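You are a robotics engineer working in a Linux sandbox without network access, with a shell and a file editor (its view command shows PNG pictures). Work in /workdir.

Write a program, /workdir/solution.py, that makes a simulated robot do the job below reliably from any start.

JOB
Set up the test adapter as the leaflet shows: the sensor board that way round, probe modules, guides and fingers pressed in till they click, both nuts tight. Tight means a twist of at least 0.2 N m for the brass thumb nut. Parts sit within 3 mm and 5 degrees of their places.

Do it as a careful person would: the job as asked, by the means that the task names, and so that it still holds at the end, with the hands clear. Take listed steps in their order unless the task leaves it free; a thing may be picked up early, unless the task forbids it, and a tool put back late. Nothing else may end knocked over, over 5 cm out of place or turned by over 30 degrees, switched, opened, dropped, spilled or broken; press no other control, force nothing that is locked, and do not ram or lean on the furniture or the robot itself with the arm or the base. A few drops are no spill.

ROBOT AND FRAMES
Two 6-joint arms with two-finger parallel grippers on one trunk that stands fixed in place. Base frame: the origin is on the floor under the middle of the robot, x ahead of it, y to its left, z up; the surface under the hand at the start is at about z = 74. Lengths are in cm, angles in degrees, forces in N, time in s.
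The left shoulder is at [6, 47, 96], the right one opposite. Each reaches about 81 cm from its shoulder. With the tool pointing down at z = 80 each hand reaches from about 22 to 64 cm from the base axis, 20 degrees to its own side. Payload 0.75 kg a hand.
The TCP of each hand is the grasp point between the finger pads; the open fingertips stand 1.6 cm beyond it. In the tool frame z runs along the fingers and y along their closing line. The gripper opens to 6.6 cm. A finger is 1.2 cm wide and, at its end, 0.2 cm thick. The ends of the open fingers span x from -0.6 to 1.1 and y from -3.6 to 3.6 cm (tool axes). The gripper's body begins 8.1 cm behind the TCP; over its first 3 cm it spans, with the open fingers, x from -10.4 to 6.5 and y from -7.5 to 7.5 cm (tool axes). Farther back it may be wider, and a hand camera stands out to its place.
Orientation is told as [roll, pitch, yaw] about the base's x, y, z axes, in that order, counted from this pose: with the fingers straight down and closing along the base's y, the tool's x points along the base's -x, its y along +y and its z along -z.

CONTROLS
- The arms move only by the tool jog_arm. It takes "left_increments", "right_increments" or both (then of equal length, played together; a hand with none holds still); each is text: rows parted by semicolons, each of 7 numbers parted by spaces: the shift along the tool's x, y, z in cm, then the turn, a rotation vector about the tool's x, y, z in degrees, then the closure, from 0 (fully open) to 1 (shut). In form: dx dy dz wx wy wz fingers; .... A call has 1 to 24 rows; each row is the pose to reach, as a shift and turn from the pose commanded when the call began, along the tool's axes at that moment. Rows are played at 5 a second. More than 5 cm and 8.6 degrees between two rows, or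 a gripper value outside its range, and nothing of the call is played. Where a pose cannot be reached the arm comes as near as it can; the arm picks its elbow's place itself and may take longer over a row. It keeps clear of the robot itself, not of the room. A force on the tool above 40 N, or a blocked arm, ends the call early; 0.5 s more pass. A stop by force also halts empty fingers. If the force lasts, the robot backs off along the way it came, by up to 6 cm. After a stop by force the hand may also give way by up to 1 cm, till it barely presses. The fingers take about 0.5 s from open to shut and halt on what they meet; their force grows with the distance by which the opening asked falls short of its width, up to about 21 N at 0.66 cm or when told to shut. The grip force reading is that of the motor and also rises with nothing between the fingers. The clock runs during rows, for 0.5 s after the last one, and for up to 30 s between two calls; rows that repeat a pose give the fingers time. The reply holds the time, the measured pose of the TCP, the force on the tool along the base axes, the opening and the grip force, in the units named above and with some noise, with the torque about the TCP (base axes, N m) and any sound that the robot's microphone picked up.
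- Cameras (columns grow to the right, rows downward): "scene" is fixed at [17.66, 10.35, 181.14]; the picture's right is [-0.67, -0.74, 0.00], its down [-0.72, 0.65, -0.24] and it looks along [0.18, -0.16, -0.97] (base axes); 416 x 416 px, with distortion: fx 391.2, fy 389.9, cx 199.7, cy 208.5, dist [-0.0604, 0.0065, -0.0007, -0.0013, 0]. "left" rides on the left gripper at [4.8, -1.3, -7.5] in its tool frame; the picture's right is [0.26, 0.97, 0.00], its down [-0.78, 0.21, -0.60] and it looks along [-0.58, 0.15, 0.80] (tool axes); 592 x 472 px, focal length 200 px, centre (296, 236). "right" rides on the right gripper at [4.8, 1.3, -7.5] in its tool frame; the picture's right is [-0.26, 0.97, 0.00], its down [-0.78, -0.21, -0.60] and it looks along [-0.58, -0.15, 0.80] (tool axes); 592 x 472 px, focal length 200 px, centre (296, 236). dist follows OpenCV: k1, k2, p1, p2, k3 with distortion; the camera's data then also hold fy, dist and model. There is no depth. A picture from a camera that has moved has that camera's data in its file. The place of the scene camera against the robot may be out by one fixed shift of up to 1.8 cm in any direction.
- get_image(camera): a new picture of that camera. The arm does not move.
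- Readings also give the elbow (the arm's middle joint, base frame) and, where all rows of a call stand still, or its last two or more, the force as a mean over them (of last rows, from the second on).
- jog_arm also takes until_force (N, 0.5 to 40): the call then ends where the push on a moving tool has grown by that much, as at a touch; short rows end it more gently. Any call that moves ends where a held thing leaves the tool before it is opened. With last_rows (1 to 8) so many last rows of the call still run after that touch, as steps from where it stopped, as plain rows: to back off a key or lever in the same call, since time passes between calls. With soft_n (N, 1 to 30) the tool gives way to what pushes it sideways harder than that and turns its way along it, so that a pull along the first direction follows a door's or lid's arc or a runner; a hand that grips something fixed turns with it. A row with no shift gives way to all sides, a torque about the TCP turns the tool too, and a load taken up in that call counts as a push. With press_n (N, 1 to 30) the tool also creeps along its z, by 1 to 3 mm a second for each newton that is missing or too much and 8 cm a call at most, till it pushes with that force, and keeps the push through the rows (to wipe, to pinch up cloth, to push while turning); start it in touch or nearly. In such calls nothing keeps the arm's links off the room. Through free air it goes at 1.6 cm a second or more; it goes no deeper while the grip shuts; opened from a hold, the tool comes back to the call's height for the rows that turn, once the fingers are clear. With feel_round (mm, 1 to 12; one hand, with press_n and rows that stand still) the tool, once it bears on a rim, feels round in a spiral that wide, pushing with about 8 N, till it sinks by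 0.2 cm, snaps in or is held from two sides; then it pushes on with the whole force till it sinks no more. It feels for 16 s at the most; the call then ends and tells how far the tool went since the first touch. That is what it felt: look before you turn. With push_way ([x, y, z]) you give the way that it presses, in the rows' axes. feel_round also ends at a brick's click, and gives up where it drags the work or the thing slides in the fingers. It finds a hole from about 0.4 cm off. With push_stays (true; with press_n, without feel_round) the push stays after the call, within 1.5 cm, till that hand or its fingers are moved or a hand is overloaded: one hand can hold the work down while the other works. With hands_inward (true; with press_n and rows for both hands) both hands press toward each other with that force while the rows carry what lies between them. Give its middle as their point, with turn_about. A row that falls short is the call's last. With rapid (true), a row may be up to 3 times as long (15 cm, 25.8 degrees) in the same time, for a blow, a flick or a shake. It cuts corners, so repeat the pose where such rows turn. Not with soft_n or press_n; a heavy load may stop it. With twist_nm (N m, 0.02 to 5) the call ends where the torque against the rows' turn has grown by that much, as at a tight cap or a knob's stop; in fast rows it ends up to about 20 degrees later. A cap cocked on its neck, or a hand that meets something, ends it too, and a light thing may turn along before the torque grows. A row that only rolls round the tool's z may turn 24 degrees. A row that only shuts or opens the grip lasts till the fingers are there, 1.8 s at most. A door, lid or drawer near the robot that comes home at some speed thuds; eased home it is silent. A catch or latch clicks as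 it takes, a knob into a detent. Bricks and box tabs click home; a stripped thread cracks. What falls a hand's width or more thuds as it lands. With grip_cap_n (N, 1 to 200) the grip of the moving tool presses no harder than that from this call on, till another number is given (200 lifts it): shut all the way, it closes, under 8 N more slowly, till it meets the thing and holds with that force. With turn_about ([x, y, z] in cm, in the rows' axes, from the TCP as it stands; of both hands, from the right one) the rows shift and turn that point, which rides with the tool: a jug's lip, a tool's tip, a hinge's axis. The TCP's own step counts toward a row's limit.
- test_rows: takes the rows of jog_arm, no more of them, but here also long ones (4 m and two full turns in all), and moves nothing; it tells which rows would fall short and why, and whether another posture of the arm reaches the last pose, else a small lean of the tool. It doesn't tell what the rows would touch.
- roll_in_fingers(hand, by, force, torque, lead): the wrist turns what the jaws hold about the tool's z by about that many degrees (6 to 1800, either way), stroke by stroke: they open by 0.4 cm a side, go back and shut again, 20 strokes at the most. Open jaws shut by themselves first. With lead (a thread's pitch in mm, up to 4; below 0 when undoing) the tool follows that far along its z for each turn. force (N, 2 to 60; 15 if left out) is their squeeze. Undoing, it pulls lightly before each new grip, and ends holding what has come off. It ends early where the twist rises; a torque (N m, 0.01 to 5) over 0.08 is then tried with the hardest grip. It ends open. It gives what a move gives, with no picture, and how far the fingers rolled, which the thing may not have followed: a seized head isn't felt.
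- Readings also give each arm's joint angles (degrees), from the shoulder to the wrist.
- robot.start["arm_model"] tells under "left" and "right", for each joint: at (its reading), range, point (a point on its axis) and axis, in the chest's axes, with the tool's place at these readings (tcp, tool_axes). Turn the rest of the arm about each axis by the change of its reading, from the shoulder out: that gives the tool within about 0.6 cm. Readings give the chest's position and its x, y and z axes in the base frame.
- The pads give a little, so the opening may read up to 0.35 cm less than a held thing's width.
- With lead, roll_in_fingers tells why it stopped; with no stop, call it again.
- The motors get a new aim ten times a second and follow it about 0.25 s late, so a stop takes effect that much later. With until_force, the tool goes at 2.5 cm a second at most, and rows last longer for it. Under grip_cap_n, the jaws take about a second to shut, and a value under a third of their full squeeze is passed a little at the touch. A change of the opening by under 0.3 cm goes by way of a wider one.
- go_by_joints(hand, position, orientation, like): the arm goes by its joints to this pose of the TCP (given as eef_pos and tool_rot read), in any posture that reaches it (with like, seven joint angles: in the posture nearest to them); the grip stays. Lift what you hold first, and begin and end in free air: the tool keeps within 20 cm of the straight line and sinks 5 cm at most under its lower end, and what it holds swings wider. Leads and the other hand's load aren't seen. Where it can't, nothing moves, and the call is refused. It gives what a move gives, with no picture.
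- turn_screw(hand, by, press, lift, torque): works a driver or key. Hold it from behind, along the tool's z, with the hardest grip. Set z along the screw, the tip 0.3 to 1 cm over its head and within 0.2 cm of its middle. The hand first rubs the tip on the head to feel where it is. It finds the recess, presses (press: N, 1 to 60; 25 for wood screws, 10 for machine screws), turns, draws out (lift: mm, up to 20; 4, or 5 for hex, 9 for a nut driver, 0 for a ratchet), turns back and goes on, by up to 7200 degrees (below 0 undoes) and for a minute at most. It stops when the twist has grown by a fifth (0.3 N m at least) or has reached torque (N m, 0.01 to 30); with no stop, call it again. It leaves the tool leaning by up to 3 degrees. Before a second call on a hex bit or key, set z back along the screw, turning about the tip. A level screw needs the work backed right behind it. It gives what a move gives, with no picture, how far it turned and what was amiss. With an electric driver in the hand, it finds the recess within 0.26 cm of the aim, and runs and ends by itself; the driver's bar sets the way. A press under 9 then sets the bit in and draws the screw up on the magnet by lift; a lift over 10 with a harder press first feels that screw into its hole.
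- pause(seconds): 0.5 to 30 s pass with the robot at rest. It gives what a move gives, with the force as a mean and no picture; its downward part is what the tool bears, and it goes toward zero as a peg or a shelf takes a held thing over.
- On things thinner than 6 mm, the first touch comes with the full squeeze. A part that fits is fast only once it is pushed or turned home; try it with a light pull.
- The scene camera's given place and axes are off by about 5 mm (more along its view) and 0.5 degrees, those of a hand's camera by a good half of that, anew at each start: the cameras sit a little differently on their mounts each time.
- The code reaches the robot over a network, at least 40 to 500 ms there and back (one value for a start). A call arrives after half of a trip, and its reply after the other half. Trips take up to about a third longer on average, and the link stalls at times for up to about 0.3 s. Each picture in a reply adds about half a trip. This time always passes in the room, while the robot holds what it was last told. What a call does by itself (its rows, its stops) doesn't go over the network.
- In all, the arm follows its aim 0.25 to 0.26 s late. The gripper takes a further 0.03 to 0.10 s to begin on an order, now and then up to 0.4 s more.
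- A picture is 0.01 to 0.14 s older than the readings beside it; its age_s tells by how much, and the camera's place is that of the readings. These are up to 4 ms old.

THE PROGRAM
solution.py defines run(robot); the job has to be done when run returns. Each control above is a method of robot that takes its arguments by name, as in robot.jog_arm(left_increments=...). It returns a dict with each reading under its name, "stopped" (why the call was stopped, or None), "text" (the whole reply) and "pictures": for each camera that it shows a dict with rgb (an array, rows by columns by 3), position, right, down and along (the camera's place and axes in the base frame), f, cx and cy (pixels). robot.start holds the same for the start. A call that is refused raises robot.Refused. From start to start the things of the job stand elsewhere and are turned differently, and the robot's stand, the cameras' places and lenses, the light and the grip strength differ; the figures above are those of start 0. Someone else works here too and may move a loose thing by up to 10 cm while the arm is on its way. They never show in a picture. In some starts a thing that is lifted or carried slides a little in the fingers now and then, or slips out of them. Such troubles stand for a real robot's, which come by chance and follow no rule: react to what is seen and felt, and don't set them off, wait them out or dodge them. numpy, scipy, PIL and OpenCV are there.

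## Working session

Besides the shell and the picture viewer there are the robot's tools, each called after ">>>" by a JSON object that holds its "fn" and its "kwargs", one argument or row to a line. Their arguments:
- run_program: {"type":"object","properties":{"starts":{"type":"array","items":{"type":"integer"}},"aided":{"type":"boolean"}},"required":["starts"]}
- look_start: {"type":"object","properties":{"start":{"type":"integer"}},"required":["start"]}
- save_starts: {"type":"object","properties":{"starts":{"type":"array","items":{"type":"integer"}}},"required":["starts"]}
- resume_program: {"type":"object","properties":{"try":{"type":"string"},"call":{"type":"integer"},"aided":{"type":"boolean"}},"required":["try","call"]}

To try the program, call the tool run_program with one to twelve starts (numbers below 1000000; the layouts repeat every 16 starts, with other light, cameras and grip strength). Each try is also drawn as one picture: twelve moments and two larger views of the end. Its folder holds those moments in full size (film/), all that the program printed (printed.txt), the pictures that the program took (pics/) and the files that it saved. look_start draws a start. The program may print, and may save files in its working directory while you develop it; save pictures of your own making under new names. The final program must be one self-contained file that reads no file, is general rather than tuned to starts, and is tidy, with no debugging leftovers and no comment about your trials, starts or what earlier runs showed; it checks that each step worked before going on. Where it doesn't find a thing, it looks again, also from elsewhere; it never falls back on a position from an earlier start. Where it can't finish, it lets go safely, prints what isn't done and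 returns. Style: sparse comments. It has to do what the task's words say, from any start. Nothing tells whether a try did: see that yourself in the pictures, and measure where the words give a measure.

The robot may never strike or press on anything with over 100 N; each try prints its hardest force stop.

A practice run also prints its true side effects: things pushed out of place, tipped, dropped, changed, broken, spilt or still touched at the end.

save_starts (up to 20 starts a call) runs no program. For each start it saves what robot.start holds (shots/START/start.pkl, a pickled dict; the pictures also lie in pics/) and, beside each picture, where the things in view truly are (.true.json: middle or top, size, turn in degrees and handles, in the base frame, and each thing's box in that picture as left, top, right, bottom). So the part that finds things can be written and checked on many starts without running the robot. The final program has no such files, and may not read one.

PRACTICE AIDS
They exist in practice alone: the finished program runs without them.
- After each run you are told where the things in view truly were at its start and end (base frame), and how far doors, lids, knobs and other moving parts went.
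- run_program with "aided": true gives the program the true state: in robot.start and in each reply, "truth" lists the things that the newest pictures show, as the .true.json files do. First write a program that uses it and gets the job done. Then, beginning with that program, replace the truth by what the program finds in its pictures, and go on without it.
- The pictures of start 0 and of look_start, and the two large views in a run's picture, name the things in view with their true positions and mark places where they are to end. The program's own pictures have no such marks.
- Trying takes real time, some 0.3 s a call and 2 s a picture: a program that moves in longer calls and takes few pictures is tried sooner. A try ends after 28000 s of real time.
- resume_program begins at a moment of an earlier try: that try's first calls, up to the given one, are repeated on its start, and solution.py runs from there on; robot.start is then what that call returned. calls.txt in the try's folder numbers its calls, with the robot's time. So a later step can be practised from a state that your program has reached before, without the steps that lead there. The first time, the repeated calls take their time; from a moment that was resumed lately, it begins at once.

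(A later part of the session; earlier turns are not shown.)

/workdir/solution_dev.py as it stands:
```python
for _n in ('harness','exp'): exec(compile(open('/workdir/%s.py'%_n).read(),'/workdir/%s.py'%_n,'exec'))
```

```bash
cd /workdir && cat src/h_job.py
```

```text
# -------------------------------------------------------------------- the job

PROBES = ((0, 0), (0, 0), (-0.12, 0), (0.12, 0), (0, 0.12), (0, -0.12), (-0.24, 0), (0.24, 0), (0, 0.24), (0, -0.24))
NUDGES = ((4, 0), (7, 0), (6, 4), (6, -4), (8, 0))
SHOVES = ((4, 0), (7, 0), (10, 0), (10, -5), (13, 0), (13, 5), (13, -4), (16, 0), (16, 7), (16, -5), (20, 0), (20, -6))
NAIL = np.array([1.0, 0.0, 1.68])
PITCH, TIGHT = 0.125, 0.26
ATTEMPTS = 12


def hinged(side, turn):
    """A turn of a plate about its hole on that side."""
    return frame((0, side * STUD, 0), turn) @ frame((0, -side * STUD, 0))


class Job(Hands):
    """Carries out the leaflet's steps."""

    def __init__(self, robot):
        super().__init__(robot)
        self.mark = self.unheard = 0

    def clicked(self):
        """Whether the part in work has clicked and not come loose again."""
        return self.heard[self.mark:][-1:] == ['snap']

    def line_up(self, arm, view, seat):
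        """The base plate's pose in this view, told by the part that has the seat's hole."""
        base = self.every(BASE)[0]
        T = self.rig.learn_base(arm, view, BASE.shape, self.in_view(base))
        T = self.rig.base() if T is None else T
        for thing in self.things:
            thing.pose = self.rig.base() @ inv(base.pose) @ thing.pose if thing.done else thing.pose
        base.pose = self.rig.base()
        dbg('  base', between(base.pose, T))
        if seat.host:
            host = self.every(seat.host)[0]
            own = inv(base.pose) @ host.pose
            fit = refine(view, host.kind.shape, T @ own, T @ own, spread(0.1, 0.1, 0.04, 0.15, 0.15, 0.3),
                         self.in_view(host), (4, 3, 2, 2))
            dbg('  host %.2f' % fit.share, between(T @ own, fit.pose))
            T = fit.pose @ inv(own) if fit.share > 0.4 else T
        return T

    def take_aim(self, seat):
        """Measures the held part and its seat in one picture; returns the part's goal."""
        view = self.hold.arm.look()
        goal = self.line_up(self.hold.arm, view, seat) @ self.hold.goal
        self.inspect(view)
        return goal

    def offset(self, goal, point):
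        return apply(self.hold.place, point) - apply(goal, point)

    def across(self, probe):
        """A level shift that is told outward from the shoulder and to the left of that."""
        out = self.hold.arm.outward(self.hold.arm.pose)
        return probe[0] * out + probe[1] * np.cross(UP, out)

    def enter(self, seat, foot, tipped=np.eye(4)):
        """Pecks with the part's foot till it sinks into its hole; returns the goal and the sideways aim."""
        hold, arm = self.hold, self.hold.arm
        self.go(arm, hold.tool(shifted(self.rig.base() @ hold.goal @ tipped, (seat.entry + 2) * UP)))
        goal = self.take_aim(seat)
        for k, probe in enumerate(PROBES):
            aside = self.across(probe) + seat.beyond * unit(arm.pose[:3, 2] * [1, 1, 0])
            T = hold.tool(shifted(goal @ tipped, aside + seat.entry * UP))
            awkward = strain(arm, T) > 4 + strain(arm, goal @ hold.grip.pose)
            if awkward or hold.turned > (8 if hold.grip.cornered else 30):
                raise Halt('the %s has turned too far in the fingers' % seat.kind.name)
            arm.slide(arm.hover(T, apply(hold.pose, foot), 0.6, 0.06) + seat.reach)
            dbg('land', probe, self.offset(goal, foot) - seat.entry * UP, arm.reply[arm.side + '_ft_force'][2], between(goal @ tipped, hold.place)[3:])
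            q, on_aim = arm.q, norm((self.offset(goal, foot) - aside)[:2]) < 0.45
            for down, outward in NUDGES:
                if on_aim and self.offset(goal, foot)[2] > seat.entry - seat.depth:
                    arm.push(q, down, outward, apply(hold.place, foot))
                    on_aim = self.offset(goal, foot)[2] < seat.entry + 0.07 + 0.03 * k
                    dbg('   push', down, outward, self.offset(goal, foot) - seat.entry * UP, arm.reply[arm.side + '_ft_force'][2])
            felt, enough = seat.entry - self.offset(goal, foot)[2], seat.depth / (1 if seat.entry > 1 else 2)
            goal = self.take_aim(seat)
            seen, lean = self.offset(goal, foot), lean_of(inv(goal @ tipped) @ hold.place)
            dbg('   seen', seen - seat.entry * UP, 'lean %.1f' % lean)
            sunk = min(felt, (seat.entry - seen[2]) / 0.7) > enough
            if self.clicked() or sunk and norm(seen[:2]) < 0.45 and lean < 7:
                return goal, seen * [1, 1, 0] / 2
        raise Halt('the %s does not go into its hole' % seat.kind.name)

    def leading(self, T):
        """The tool's pose for the held part at T; where that strains the arm, the part is left to pivot."""
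        hold = self.hold
        exact, planned = hold.tool(T), T @ hold.grip.pose
        pad, turn = frame(apply(exact, PAD)), gap(exact, planned)[3:]
        poses = [pad @ frame(turn=rot(share * turn)) @ inv(pad) @ exact for share in np.linspace(0, 1, 6)]
        return next((pose for pose in poses if strain(hold.arm, pose) < 4 + strain(hold.arm, planned)), poses[-1])

    def lower(self, seat, goal, aside, height):
        """Leads the held part down its studs or hole; where it catches, it is lifted a little and led down anew."""
        hold, arm = self.hold, self.hold.arm

        def above():
            return hold.place[2, 3] - goal[2, 3]

        for probe in PROBES[1:6]:
            if any(probe):
                arm.move(shifted(arm.pose, 0.7 * UP), 0.6)
            for h in np.linspace(above(), height, int(max(above() - height, 0) / 1.6) + 2)[1:]:
                arm.move(self.leading(shifted(goal, aside + self.across(probe) + h * UP)), 0.6)
                dbg('  lower %.2f' % h, gap(goal, hold.place), arm.reply[arm.side + '_ft_force'])
                if above() - h + 0.05 * arm.reply[arm.side + '_ft_force'][2] > 0.85:
                    break
            if above() < height + 0.7 or self.clicked():
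                return
        if above() > seat.entry - 0.6 or seat.way != 'span':
            raise Halt('the %s jams' % seat.kind.name)

    def bear(self, arm, shoves, travel, keep=3.5):
        """Pushes down, and to and fro, ever harder till it clicks or has sunk that far; then eases off to keep."""
        q, floor = arm.q, arm.pose[2, 3] - travel
        point = apply(arm.pose, PAD)
        for down, outward in shoves:
            if self.clicked() or arm.pose[2, 3] < floor:
                break
            arm.push(q, down, outward, point)
            dbg('   bear', down, outward, apply(arm.pose, PAD) - point, arm.reply[arm.side + '_ft_force'])
        arm.push(arm.q, keep, 0, point)

    def straighten(self, seat):
        """Stands a part upright that has clicked in at a lean, by leading its top over its foot."""
        hold, arm = self.hold, self.hold.arm
        for _ in range(3):
            goal = self.take_aim(seat)
            lean = gap(goal, hold.place)[3:] * [1, 1, 0]
            dbg('  straighten', lean, self.offset(goal, apply(inv(hold.pose), PAD)), arm.reply[arm.side + '_ft_force'])
            if norm(lean) < 2.5:
                return
            top = apply(inv(hold.pose), PAD)[2] * UP
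            arm.move(shifted(arm.pose, -np.cross(np.radians(lean), top)), 0.3)

    def click(self, seat):
        """Pushes the part home; one that is down but silent is held askew, and rights itself in a loosened grip."""
        hold, arm = self.hold, self.hold.arm
        foot, ahead = -seat.kind.foot * UP, unit(hold.grip.pose[:3, 2] * [1, 1, 0])
        lean = seat.lean * abs(ahead[1]) * np.cross(UP, ahead)
        goal, aside = self.enter(seat, foot, frame(foot, rot(lean)) @ frame(-foot))
        if seat.entry > 1.5:
            self.lower(seat, goal, aside, 0.3)
        for loosen in (False, True):
            if loosen:
                dbg('  loosen', gap(goal, hold.place))
                arm.fingers(arm.width + 0.6)
                arm.fingers(0, 4)
            self.bear(arm, SHOVES[:len(SHOVES) if loosen else -2], hold.place[2, 3] - goal[2, 3] + 0.6, seat.keep)
            if self.clicked():
                return self.straighten(seat) if norm(lean) > 1 else None
            if hold.place[2, 3] - goal[2, 3] > (0.3 if seat.entry < 1 else 1.0):
                raise Halt('the %s does not go home' % seat.kind.name)

    def slip_on(self, seat):
        self.lower(seat, *self.enter(seat, np.zeros(3)), seat.release)

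    def span(self, seat):
        """Puts a plate on both studs: the hole near the hand first, then the far one."""
        hold, arm = self.hold, self.hold.arm
        side = 1 if apply(hold.grip.pose, PAD - (0, 0, 2))[1] > 0 else -1
        near = np.array([0, side * STUD, 0])

        def tipped(lift, swing=0.0):
            return hinged(side, rz(swing) @ rx(-side * lift))

        goal, aside = self.enter(seat, near, tipped(3))
        bias = 0.0
        for swing in (0, 0, 0.6, -0.6, 1.2, -1.2, 1.8, -1.8):
            arm.move(hold.tool(shifted(goal @ tipped(2.5, swing - bias), aside + (seat.entry - 0.7) * UP)), 0.5)
            arm.move(hold.tool(shifted(goal @ tipped(-0.3, swing - bias), aside + (seat.entry - 0.8) * UP)), 0.5)
            bias += 0.6 * (between(goal, hold.place)[5] - swing)
            goal = self.take_aim(seat)
            dbg('level', swing, '%.2f' % bias, self.offset(goal, near) - seat.entry * UP, self.offset(goal, -near) - seat.entry * UP)
            if self.offset(goal, -near)[2] < seat.entry - 0.4:
                return self.lower(seat, goal, aside, seat.release)
        raise Halt('the %s does not go over the far stud' % seat.kind.name)

    def examine(self, seat):
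        """Looks at a part that was let go over its seat; returns its pose in the seat's frame."""
        thing, arm = seat.thing, self.active
        if arm is None or norm(gap(arm.pose, thing.pose)[:2]) > 16:
            arm = self.vantage(thing.pose[:2, 3], 22.0)
        if arm is None:
            raise Halt('no camera gets a view of the %s' % thing.kind.name)
        view, least, thing.astray = arm.look(), 0.72 if thing.astray else 0.52, True
        goal = self.line_up(arm, view, seat) @ seat.pose
        goal = min((goal @ turn for turn in thing.kind.turns), key=lambda T: norm(between(T, thing.pose)[3:]))
        tip, turn = (1.5, 0.7) if thing.kind in TOPS else (3.0, 0.01 if thing.kind.round else 3.0)
        top = min(seat.entry + 0.3, gap(goal, thing.pose)[2] + (2.5 if thing.kind in TOPS else 0.9))
        tries = [(goal, 0.2)] + [(shifted(goal, h * UP), 0.35) for h in np.arange(0.5, top, 0.7)]
        if seat.entry < 1:
            tries += [(goal @ frame((0, 0, -0.2), rot(lean)) @ frame(0.7 * UP), 0.2)
                      for lean in ((11, 0, 0), (-11, 0, 0), (22, 0, 0), (-22, 0, 0), (0, 12, 0), (0, -12, 0))]
        fits = [locate(view, thing.kind.shape, T, spread(0.1, 0.1, up, tip, tip, turn), self.placed())
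                for T, up in tries]
        perched = []
        if thing.kind is BOARD:
            perched = [goal @ frame((side * 0.45, 0, 0.23), ry(-6 * side)) for side in (-1, 1)]
        elif seat.way == 'span' and top > seat.entry - 2:
            perched = [shifted(goal, seat.entry * UP) @ hinged(side, rx(side * lean))
                       for side in (-1, 1) for lean in (6, 11)]
        play = (0.2, 0.1, 0.04, 0.5, 0.7, 0.7) if thing.kind is BOARD else (0.4, 0.2, 0.25, 2, 3, 1.5)
        fits += [locate(view, thing.kind.shape, T, spread(*play), self.placed()) for T in perched]
        fit = max(fits, key=lambda f: min(1.0, f.count / 8) * f.share + 0.07 * (f is fits[0])
                  + 0.2 * colour_match(view, thing, f.pose))
        dbg('examine', ['%.2f' % f.share for f in fits], '%d' % fit.count, 'tint %.2f' % colour_match(view, thing, fit.pose), between(goal, fit.pose), self.heard[self.mark:], snap('examine', view, [(thing.kind.shape, fit.pose)]))
        if fit.share + 0.4 * min(colour_match(view, thing, fit.pose), 0.5) < least \
                or turned_round(view, thing.kind, fit.pose):
            seat.filled = False
            raise Halt('the %s is not on its seat' % thing.kind.name)
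        thing.pose, thing.astray = fit.pose, False
        return inv(goal) @ fit.pose

    def press(self, seat, spot):
        """Presses on a spot of a part with the shut fingers."""
        thing = seat.thing
        room, point, options = Room(self.placed(thing)), apply(thing.pose, spot), []
        for arm in self.arms:
            for heading in range(-180, 180, 15):
                for tilt in range(15, 48, 4):
                    R = leaning(heading, tilt)
                    T = frame(point - R @ NAIL, R)
                    options.append((max(strain(arm, T), strain(arm, shifted(T, 2 * UP))) + (tilt / 35) ** 4
                                    + (arm is not self.active), arm, T))
        options = [(cost + tightness(*np.subtract(room.clearance(arm.side, shifted(T, -0.4 * UP), 0.0), 0.15)), arm, T)
                   for cost, arm, T in sorted(options, key=lambda option: option[0])[:40]]
        cost, arm, T = min(options, key=lambda option: option[0])
        dbg('press', arm.side, '%.2f' % cost, '%.0f %.0f' % (yaw_of(T @ frame(turn=DOWN)), 180 - lean_of(T)))
        if cost == np.inf:
            raise Halt('no finger gets to the %s' % thing.kind.name)
        self.widen(arm, 0.0)
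        self.go(arm, shifted(T, 2.2 * UP))
        self.examine(seat)
        T = shifted(T, apply(thing.pose, spot) - point)
        if norm(apply(thing.pose, spot) - point) < 0.6:
            arm.slide(arm.hover(T, NAIL, 0.7, 0.12) + 0.1)
            dbg('  touch', gap(T, arm.pose), arm.reply[arm.side + '_ft_force'])
            self.bear(arm, SHOVES if seat.host is BAR else SHOVES[:3], 1.6)
        arm.move(shifted(arm.pose, 2 * UP - 1.5 * arm.pose[:3, 2]), 1.0)
        self.widen(arm, 3.0)

    def finish(self, seat):
        """Checks a part that was let go, and presses it down where it has not clicked or hangs on a stud."""
        kind = seat.kind
        top = np.array([0.65 * kind.round * (seat.way != 'click'), 0, skin(kind.shape)[:, 2].max()])
        spots = [np.array([0, y, TOPS[kind]]) for y in (-7.7, 7.7)] if seat.way == 'span' else [top]
        for attempt in range(4):
            if kind is BOARD:  # only from above does it show whether it rides on a rib of the carrier
                self.vantage(seat.thing.pose[:2, 3], 21.0)
            off = self.examine(seat)
            if kind is NUT:
                return self.tighten(seat)
            high = max(spots, key=lambda spot: apply(off, spot)[2])
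            above, centred = apply(off, high)[2] - high[2], norm(off[:2, 3]) < 0.5
            level = above < 0.25 and lean_of(off) < 4.5 + 3 * (kind not in TOPS)
            if self.clicked() if seat.way == 'click' else level and centred:
                return
            perched = kind is BOARD or seat.way == 'span' and above > seat.entry - 0.8
            if attempt == 3 or perched or not centred or seat.way == 'click' and not (seat.host and lean_of(off) < 12):
                break
            seat.filled = False
            self.press(seat, high)
            seat.filled = True
        seat.filled = False
        raise Halt('the %s does not sit right' % kind.name)

    def wrench(self, nut, low):
        """The arm and grip that turn a nut best, and the headings from and to which they can."""
        room = Room(self.placed(nut))
        for limit, least in ((1.0, 45), (3.5, 20)):
            options = []
            for arm in self.arms:
                ahead = np.degrees(np.arctan2(*arm.outward(frame(low))[1::-1]))
                for grip in NUT.rests[0].grips[:7]:
                    good = [h for h in ahead + np.arange(-55, 56, 5)
                            if all(strain(arm, frame(low + up * UP, rz(h)) @ grip.pose) < limit for up in (-0.2, 1.2))
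                            and min(room.clearance(arm.side, frame(low, rz(h)) @ grip.pose, 3.6)) > 0.2]
                    if good and least <= round(np.ptp(good)) < 5 * len(good):
                        options.append((np.ptp(good) - 2.5 * grip.tilt, arm, grip, good[-1], good[0]))
            if options:
                return max(options, key=lambda option: option[0])[1:]
        raise Halt('no hand can turn the nut')

    def tighten(self, seat):
        """Turns the nut down stroke by stroke, till the wrist has felt it tight on the bar in two of them."""
        nut, low = seat.thing, apply(self.rig.base(), seat.pose[:3, 3])
        arm, grip, first, last = self.wrench(nut, low)
        place, heights, twists = nut.pose[:3, 3].copy(), [], []
        dbg('tighten', arm.side, grip.tilt, first, last)

        def tool(heading, up=0.0):
            return frame(place + up * UP, rz(heading)) @ grip.pose

        def arc(start, end, sink):
            path = [arm.q]
            for heading in np.linspace(start, end, int(abs(end - start) / 7.2) + 2)[1:]:
                path.append(arm.joints(tool(heading, -sink), path[-1]))
            return path[1:]

        self.widen(arm, 3.7)
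        self.go(arm, tool(first, 2.5))
        for stroke in range(int(4500 / (first - last))):
            stalled = len(heights) > 6 and heights[-6] - place[2] < 0.08
            near = place[2] - low[2] < (0.5 if stalled else 0.27)
            if stroke % 3 == 0 or near:
                view = arm.look()
                low = apply(self.line_up(arm, view, seat), seat.pose[:3, 3])
                fit = locate(view, NUT.shape, frame(np.r_[low[:2], place[2]]), spread(0.06, 0.06, 0.15, 0.7, 0.7, 0.01))
                if fit.share > 0.45 and abs(fit.pose[2, 3] - place[2]) < 0.3:
                    place, nut.pose = np.r_[(low[:2] + fit.pose[:2, 3]) / 2, max(fit.pose[2, 3], low[2])], fit.pose
                dbg('stroke', stroke, 'h %.2f %.2f share %.2f' % (place[2] - low[2], fit.pose[2, 3] - low[2], fit.share), stroke % 9 or snap('nut', view, [(NUT.shape, fit.pose)]))
            if stroke == 0:
                arm.slide(arm.hover(tool(first), PAD, 1.5, 0.15))
            heights.append(place[2])
            if len(heights) > 15 and heights[-15] - place[2] < 0.05:
                break
            steps, hard = np.linspace(first, last, int((first - last) / 14) + 2 if near else 2), 0
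            for start, end in zip(steps, steps[1:]):
                arm.follow(arc(start, end, 0.12), 0.0 if start == first else None)
                if arm.width < 1.8:
                    raise Halt('the fingers miss the nut')
                twists.append(arm.reply[arm.side + '_moment'] @ arm.pose[:3, 2] / arm.pose[2, 2])
                hard += near and twists[-1] - min(np.median(twists), 0) > TIGHT
                dbg(near and say('    tw %.2f %d' % (twists[-1], hard), arm.width, arm.reply[arm.side + '_ft_force']))
                if hard > 1:
                    break
            seat.strokes.append(hard)
            if sum(seat.strokes[-3:]) > 2:
                arm.follow([arm.q], 3.7)
                return arm.move(shifted(arm.pose, 2 * UP - 2 * arm.pose[:3, 2]), 1.5)
            place[2] -= PITCH * (first - last) / 360 * (not near)
            arm.follow(arc(end, first, 0.0), 3.7)
        if nut.pose[2, 3] < low[2] - 0.15:  # it sinks so low only when it is upside down
            nut.rest, nut.pose, seat.filled = NUT.rests[-1], frame(low) @ NUT.rests[-1].pose, False
        raise Halt('the nut does not get tight')

    def fetch(self, seat):
        """Picks the seat's part up, by way of the table where it needs another hand or grip."""
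        if seat.thing is None:
            spare = [thing for thing in self.every(seat.kind) if not thing.done]
            seat.thing = max(spare, key=lambda thing: thing.pose[1, 3] * np.sign(seat.pose[1, 3] + 0.1))
        thing = seat.thing
        for _ in range(6):
            if self.hold is None:
                for lost in (thing.holder, thing):
                    if lost and lost.astray:
                        self.find(lost)
                home = self.rig.base() @ seat.pose
                fitted = norm(gap(home, thing.pose)[:2]) < 1
                self.pick(self.plan(thing, seat), max(3.5, thing.kind.foot * bool(thing.holder) + 1.6,
                                                      fitted * (seat.entry + 1.5 + gap(thing.pose, home)[2])))
            if self.hold.rest is None:
                return
            if self.hold.goal is None:
                self.set_aside()
            else:
                self.put_down()
        raise Halt('the %s cannot be brought to its seat' % thing.kind.name)

    def settle(self, seat):
        """Notes that a part is in its place."""
        seat.thing.done = True
        if seat.kind is not NUT:
            seat.thing.pose = min((self.rig.base() @ seat.pose @ turn for turn in seat.kind.turns),
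                                  key=lambda T: norm(between(T, seat.thing.pose)[3:]))

    def install(self, seat):
        """Fits a part, anew after each mishap; one that was lost close to its seat may have fallen into place."""
        self.mark, lost = len(self.heard), False
        for attempt in range(ATTEMPTS):
            dbg('=====', seat.kind.name, seat.pose[:3, 3], 'attempt', attempt, 'call', self.robot.n)
            try:
                if attempt:
                    self.recover()
                    if lost and self.hold is None:
                        seat.filled = norm(gap(self.rig.base() @ seat.pose, seat.thing.pose)[:2]) < 4
                    lost = False
                    if self.hold and self.hold.rest is None and self.hold.tries > (not seat.kind.rests[0].steady):
                        self.set_aside()
                if not seat.filled:
                    self.fetch(seat)
                    self.mark, self.hold.tries = len(self.heard), self.hold.tries + 1
                    getattr(self, seat.way)(seat)
                    seat.filled = True
                    self.let_go(self.hold.place)
                self.finish(seat)
                return self.settle(seat)
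            except (Halt, self.robot.Refused, np.linalg.LinAlgError) as why:
                print('%s: %s' % (seat.kind.name, why))
                dbg('HALT', why)
                lost = lost or self.hold is not None or isinstance(why, Missing)
        raise Halt('the %s could not be fitted' % seat.kind.name)

    def secure(self, seats):
        """Presses guides or fingers home again if too few clicks hold; one that has come out is fitted anew."""
        fast = [seat for seat in seats if seat.way == 'click' and seat.thing and seat.thing.done]
        uppermost = BAR if self.every(BAR)[0].done else CARRIER

        def lacking():
            return len(fast) - self.heard.count('snap') + self.heard.count('pop') - self.unheard

        for seat in 2 * [seat for seat in reversed(fast) if seat.host is uppermost]:
            if lacking() > 0:
                dbg('===== secure guide', seat.pose[:3, 3], 'attempt 0 call', self.robot.n)
                try:
                    self.mark = len(self.heard)
                    self.press(seat, skin(seat.kind.shape)[:, 2].max() * UP)
                    self.settle(seat)
                except (Halt, self.robot.Refused) as why:
                    print(why)
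                    dbg('HALT', why)
                    self.recover()
                if not seat.filled:
                    seat.thing.done = False
                    self.install(seat)
        self.unheard += lacking()

    def withdraw(self):
        """Puts down what is held and takes the hands away."""
        for action in (self.recover, lambda: self.hold and self.set_aside(),
                       lambda: self.active and self.go(self.active, sided(self.active.side, ASIDE))):
            try:
                action()
            except (Halt, self.robot.Refused) as why:
                print(why)


def run(robot):
    job, seats = Job(robot), sum(leaflet_steps(), [])
    try:
        job.survey()
        for seat in seats:
            job.install(seat)
            job.secure(seats)
    except Exception as why:
        print('Stopped: %s. Not done: %s.' % (why, ', '.join(
            seat.kind.name for seat in seats if not (seat.thing and seat.thing.done))))
    job.withdraw()
```

```bash
cd /workdir && cp solution_dev.py solution.py && printf 'def run(robot): drive(robot,upto=3)\n' > exp.py && cat harness.py && cat t78.py t79.py t80.py
```

```text
import glob,pickle,time,builtins,sys,traceback,os
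def dbg(*a): pass
for _f in sorted(glob.glob('/workdir/src/*.py')): exec(compile(open(_f).read(),_f,'exec'))
np.set_printoptions(precision=2,suppress=True,linewidth=190)
class Spy:
    def __init__(s,robot):
        s.robot=robot; s.truth=None; s.seen={}; s.start=robot.start; s.Refused=robot.Refused; s.n=0; s.f=open('log.pkl','wb'); s.t=robot.start.get('t',0)
        pickle.dump(('start',{},dict(robot.start)),s.f)
    def __getattr__(s,name):
        fn=getattr(s.robot,name)
        def call(**kw):
            try: r=fn(**kw)
            except s.Refused as e:
                pickle.dump((name,kw,{'refused':str(e)}),s.f); say('REFUSED',name,str(e)[:200]); raise
            s.n+=1; s.t=r.get('t',s.t); s.truth=r.get('truth') or s.truth; s.seen.update({(t['name'],tuple(t['centre'])):t for t in r.get('truth') or []}); pickle.dump((name,kw,dict(r)),s.f); s.f.flush()
            extra=[l for l in r['text'].split('\n') if l and 'joints allow' not in l and 'stops so far' not in l and not l.startswith(('t:','left_','right_','chest','truth','{')) and name!='get_image']
            if extra or r['stopped']: say('   <<',s.n,name,r['stopped'],' | '.join(extra)[:260])
            return r
        return call
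_out=None
def say(*a):
    global _out
    if _out is None: _out=open('out.txt','w')
    print(*a,file=_out); _out.flush()
_k=[0]
def snap(tag,view,items=(),others=()):
    loc=sys._getframe(1).f_locals
    if tag in('sight','held','examine','nut'):
        th=loc['hold'].thing if tag=='held' else loc.get('main') or loc.get('thing') or loc['nut']
        with open('obs.log','ab') as f: pickle.dump((loc['self'].robot.n,tag,th.kind.name,view.pose.copy(),items[0][1].copy(),np.packbits(view.free),loc['self'].active.pose),f)
    im=cv2.resize(view.rgb[:,:,::-1],None,fx=2,fy=2,interpolation=cv2.INTER_CUBIC)
    for k,(shape,T) in enumerate(items):
        if not (shape.lines or shape.rings): continue
        p,t,w=visible_edges(view,shape,T,others,pitch=4)
        for u in (view.project(apply(T,p))+0.5)*2-0.5:
            cv2.circle(im,(int(round(u[0]*16)),int(round(u[1]*16))),12,[(255,0,255),(0,255,255),(0,0,255),(255,255,0)][k%4],-1,cv2.LINE_AA,4)
    os.makedirs('s',exist_ok=True); cv2.imwrite('s/%03d_%s.jpg'%(_k[0],tag),im); _k[0]+=1
    return '#%d'%(_k[0]-1)
def grasp(tip,heading,tilt,spin=0):
    R=leaning(heading,tilt,spin); return frame(np.array(tip,float)-R@TIP,R)
class _P(pickle.Pickler):
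    def persistent_id(s,o): return 'robot' if isinstance(o,Spy) else None
class _U(pickle.Unpickler):
    def persistent_load(s,p): return s.robot
    def find_class(s,m,n): return globals()[n] if n in globals() and isinstance(globals()[n],type) and not m.startswith('numpy') else super().find_class(m,n)
import types
_mod=types.ModuleType('devsol'); sys.modules['devsol']=_mod
def save(robot,tag,state):
    for k,v in list(globals().items()):
        if isinstance(v,type) and v.__module__ in ('builtins',globals().get('__name__'),'devsol') and k==v.__name__ and k not in dir(builtins): v.__module__='devsol'; setattr(_mod,k,v)
    with open('ck_%s.pkl'%tag,'wb') as f: _P(f).dump(state)
    say('CHECKPOINT',tag,'call',robot.n,'t',robot.t)
def load(robot,run,tag):
    u=_U(open('/workdir/runs/%s/ck_%s.pkl'%(run,tag),'rb')); u.robot=robot; return u.load()
def dbg(*a):
    a=[x for x in a if x is not None and x is not False]
    if a: say(*a)
def drive(robot,upto=99,resume=None,skip=(),go_on=False):
    """dev run: survey + seats, with a checkpoint after each"""
    robot=Spy(robot); t0=time.time()
    try:
        if resume:
            job,seats=load(robot,*resume); fresh=sum(leaflet_steps(),[])
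            for s,f in zip(seats,fresh): s.__dict__.update({k:v for k,v in f.__dict__.items() if k not in('thing','filled')})
            job.__dict__.setdefault('misses',[]); job.__dict__.setdefault('shunned',[]); job.__dict__.setdefault('unheard',0)
            for a in job.arms: a.take(robot.start if 'left_width' in robot.start else robot.pause(seconds=.5))
        else:
            job,seats=Job(robot),sum(leaflet_steps(),[]); job.survey(); audit(robot,job); save(robot,'survey',(job,seats))
        for k,seat in enumerate(seats[:upto]):
            if k in skip or seat.thing and seat.thing.done: continue
            try: job.install(seat)
            except Halt as e:
                if not (go_on and seat.way=='click' and seat.kind is not GUIDE): raise
                say('STOPPED',e); job.withdraw()
            job.secure(seats); save(robot,'s%d'%k,(job,seats)); say('cpu %.0f wall %.0f'%(time.process_time(),time.time()-t0))
    except Halt as e: say('STOPPED',e); print('STOPPED',e)
    job.withdraw(); say('END calls',robot.n)
def _pid(s,o):
    if isinstance(o,Spy): return 'robot'
    if isinstance(o,Kind): return 'K'+o.name
    if isinstance(o,Rest):
        for k in _kinds().values():
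            if o in k.rests: return 'R%d%s'%(k.rests.index(o),k.name)
def _kinds(): return {k.name:k for k in globals().values() if isinstance(k,Kind)}
_P.persistent_id=_pid
_U.persistent_load=lambda s,p: s.robot if p=='robot' else _kinds()[p[1:]] if p[0]=='K' else _kinds()[p[2:]].rests[int(p[1])]
View.__getstate__=lambda s:{k:v for k,v in s.__dict__.items() if k not in('field','tones','shades','light')}
_NAMES={'guide':'board guide','short sleeve':'short black','tall sleeve':'tall silver','nut':'thumb nut','white finger':'white pressure','orange finger':'orange pressure','carrier':'board carrier','bar':'bridge bar'}
def truth(robot,kind):
    T=[t for t in getattr(robot,'truth',None) or [] if _NAMES.get(kind.name,kind.name) in t['name']]
    return 'TRUE '+' '.join('%s y%.0f t%s'%(t['centre'],t.get('yaw',0),t.get('tilt')) for t in T) if T else None
def dropping(p,seed,kinds=None):
    """dev: lets parts fall out of the fingers somewhere on their first carry"""
    rng=np.random.default_rng(seed); go=Bench.go; seen=set()
    def patched(self,arm,T):
        h=self.hold
        if h and h.arm is arm and id(h.thing) not in seen:
            seen.add(id(h.thing))
            if rng.random()<(.8 if h.thing.kind in TOPS else .12 if "module" in h.thing.kind.name else p) and (kinds is None or h.thing.kind in kinds):
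                def follow(path,width=None):
                    del arm.follow
                    k=int(rng.random()*len(path)); arm.follow(path[:k+1]); say('DROP',h.thing.kind.name,'at',h.place[:3,3])
                    arm.fingers(arm.width+.8,4); arm.fingers(0,4); raise Halt('dropped on purpose')
                arm.follow=follow
        return go(self,arm,T)
    Bench.go=patched
def audit(robot,job):
    T={}
    for t in (robot.start.get('truth') or []): T[t['name'],tuple(t['centre'])]=t
    for t in getattr(robot,'seen',{}).values(): T[t['name'],tuple(t['centre'])]=t
    out=[]
    for th in job.things:
        c=[np.array(t['centre']) for t in T.values() if _NAMES.get(th.kind.name,th.kind.name) in t['name']]
        if c: out.append('%s %.1f'%(th.kind.name[:5],min(norm((p-apply(th.pose,skin(th.kind.shape).mean(0)*[0,0,1]))[:2]) for p in c)))
    say('AUDIT',len(job.things),', '.join(out))
TIP=np.array([0.25,0,1.68])
def dropping_lift(ps,seed):
    """dev: lets parts fall out of the fingers while they are first lifted"""
    rng=np.random.default_rng(seed); pick=Hands.pick; seen=set()
    def patched(self,hold,lift):
        arm=hold.arm; name=hold.thing.kind.name
        if id(hold.thing) not in seen and rng.random()<next(p for k,p in ps.items() if k in name):
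            def move(T,pace=2.5):
                del arm.move
                h=rng.uniform(0.15,1.1); h=min(h,1)*lift
                arm.move(shifted(arm.pose,h*UP),pace); say('DROP',name,'at',hold.place[:3,3],'lift %.1f'%h)
                arm.fingers(arm.width+.6,4); arm.move(T,pace); arm.fingers(0,4); raise Halt('dropped on purpose')
            arm.move=move
        seen.add(id(hold.thing))
        try: return pick(self,hold,lift)
        finally: arm.__dict__.pop('move',None)
    Hands.pick=patched
Thing.searches=0
def dropping_plates(seed,times=2):
    """dev: lets plates fall out of the fingers somewhere on their carries"""
    rng=np.random.default_rng(seed); go=Bench.go; count={}; last=[None]
    def patched(self,arm,T):
        h=self.hold
        if h and h.arm is arm and h is not last[0] and h.thing.kind in TOPS:
            last[0]=h; n=count.get(h.thing.kind,0)
            if n<times and rng.random()<(.95,.4)[n>0]:
                count[h.thing.kind]=n+1
                def follow(path,width=None):
                    del arm.follow
                    k=int(rng.random()*len(path)); arm.follow(path[:k+1]); say('DROP',h.thing.kind.name,'at',h.place[:3,3])
                    arm.fingers(arm.width+.8,4); arm.fingers(0,4); raise Halt('dropped on purpose')
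                arm.follow=follow
        return go(self,arm,T)
    Bench.go=patched
import pickle,glob,sys,re
import numpy as np
for d in sorted(sum((glob.glob('runs/%s*'%a) for a in sys.argv[1:]),[])):
    txt=re.sub(r'[ ]+',' ',open(d+'/out.txt').read())
    secs=re.split(r'===== ',txt)[1:]; info={}
    for s in secs:
        m=re.match(r'\w+ probe module \[ ?0\. ([-\d.]+)',s)
        if not m: continue
        k=round(2.5-float(m.group(1))/1.9); g=re.findall(r"direct [\d.inf]+ \('(\w)\w+', (-?\d+), (-?\d+)\)",s)
        b=re.findall(r'bear .*?\[ ?([-\d. ]+)\] \[',s); seen=re.findall(r'lean ([\d.]+)',s)
        old=info.get(k,[None]*5)
        info[k]=[g[-1] if g else old[0],seen[-1] if seen else '',len(b),'loosen' in s,(old[4] or 0)+len(seen)]
    last={}
    f=open(d+'/log.pkl','rb'); n=0
    try:
        while n<420:
            x=pickle.load(f); n+=1
            for t in x[2].get('truth') or []:
                if 'module' in t['name'] and abs(t['centre'][0]-58.5)<.4 and 77<t['centre'][2]<77.35: last[round((.55-t['centre'][1])/1.9)]=t.get('tilt')
    except EOFError: pass
    print(d[5:],' | '.join('%s s%s p%d b%d%s T%s'%('%s%s/%s'%v[0] if v[0] else '?',v[1],v[4],v[2],'L'*v[3],last.get(k)) for k,v in sorted(info.items())))
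import pickle,glob,sys,re
import numpy as np
rows={0:[],1:[],2:[]}
num=lambda s:np.array([float(v) for v in s.split()])
for d in sorted(sum((glob.glob('runs/%s*'%a) for a in sys.argv[1:]),[])):
    txt=re.sub(r'[ ]+',' ',open(d+'/out.txt').read())
    L=[]; f=open(d+'/log.pkl','rb')
    try:
        while len(L)<260:
            x=pickle.load(f); x[2].pop('pictures',None); L.append(x)
    except EOFError: pass
    snaps=[n for n,x in enumerate(L) if 'snap' in str(x[2].get('heard'))]
    for s in re.split(r'===== ',txt)[1:]:
        m=re.match(r'\w+ probe module \[ ?0\. ([-\d.]+)',s)
        if not m or 'snap' not in s: continue
        k=round(2.5-float(m.group(1))/1.9)
        if k>1 or k>=len(snaps): continue
        n=snaps[k]
        def tr(x): return [(t['centre'][1]-.55+1.9*k,t['tilt']) for t in x[2].get('truth') or [] if 'module' in t['name'] and abs(t['centre'][0]-58.5)<.6 and abs(t['centre'][1]-.55+1.9*k)<.7]
        pre=next(tr(x) for x in L[n::-1] if x[0]=='get_image'); post=next((tr(x) for x in L[n:] if x[0]=='get_image'),None)
        if not pre or not post: continue
        sl=re.findall(r'slant ([-\d.]+)',s)[-1]; land=num(re.findall(r'land \(.*?\) \[(.*?)\]',s)[-1]); push=re.findall(r'push .*?\[(.*?)\]',s)
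        seen=num(re.findall(r'seen \[(.*?)\]',s)[-1]); held=num(re.findall(r'held .*?\[(.*?)\]',s)[-1]); b=num(re.findall(r'bear .*?\[(.*?)\] \[',s.split('loosen')[0])[-1])
        q=L[n][2]['right_joint angles']
        rows[k].append('%s el%.0f sl%5s land %.2f push %.2f,%.2f(%d) seen %.2f piv %5.1f | bear %.2f,%.2f | pre %.2f T%d post %.2f T%d'%(d[-3:],q[3],sl,land[1],*(num(push[-1])[1:] if push else (0,0)),len(push),seen[1],held[4],b[1],b[2],*pre[0],*post[0]))
for k in (0,1): print('slot',k); print('\n'.join(rows[k]))
import pickle,sys
for d in sys.argv[1:]:
    f=open('runs/'+d+'/log.pkl','rb'); n=0; prev={}; print(d,end=': ')
    try:
        while n<420:
            x=pickle.load(f); n+=1
            if x[2].get('heard'): print('<%s@%d>'%(x[2]['heard'],n-1),end=' ')
            if x[0]!='get_image': continue
            for t in x[2].get('truth') or []:
                k=round((.55-t['centre'][1])/1.9)
                if 'module' in t['name'] and abs(t['centre'][0]-58.5)<.6 and k in(0,1) and t['centre'][2]<77.4:
                    s=t.get('tilt')
                    if s!=prev.get(k): print('%d:m%d=%s(y%.1f z%.1f)'%(n-1,k,s,t['centre'][1],t['centre'][2]),end=' ')
                    prev[k]=s
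    except EOFError: pass
    print()
```

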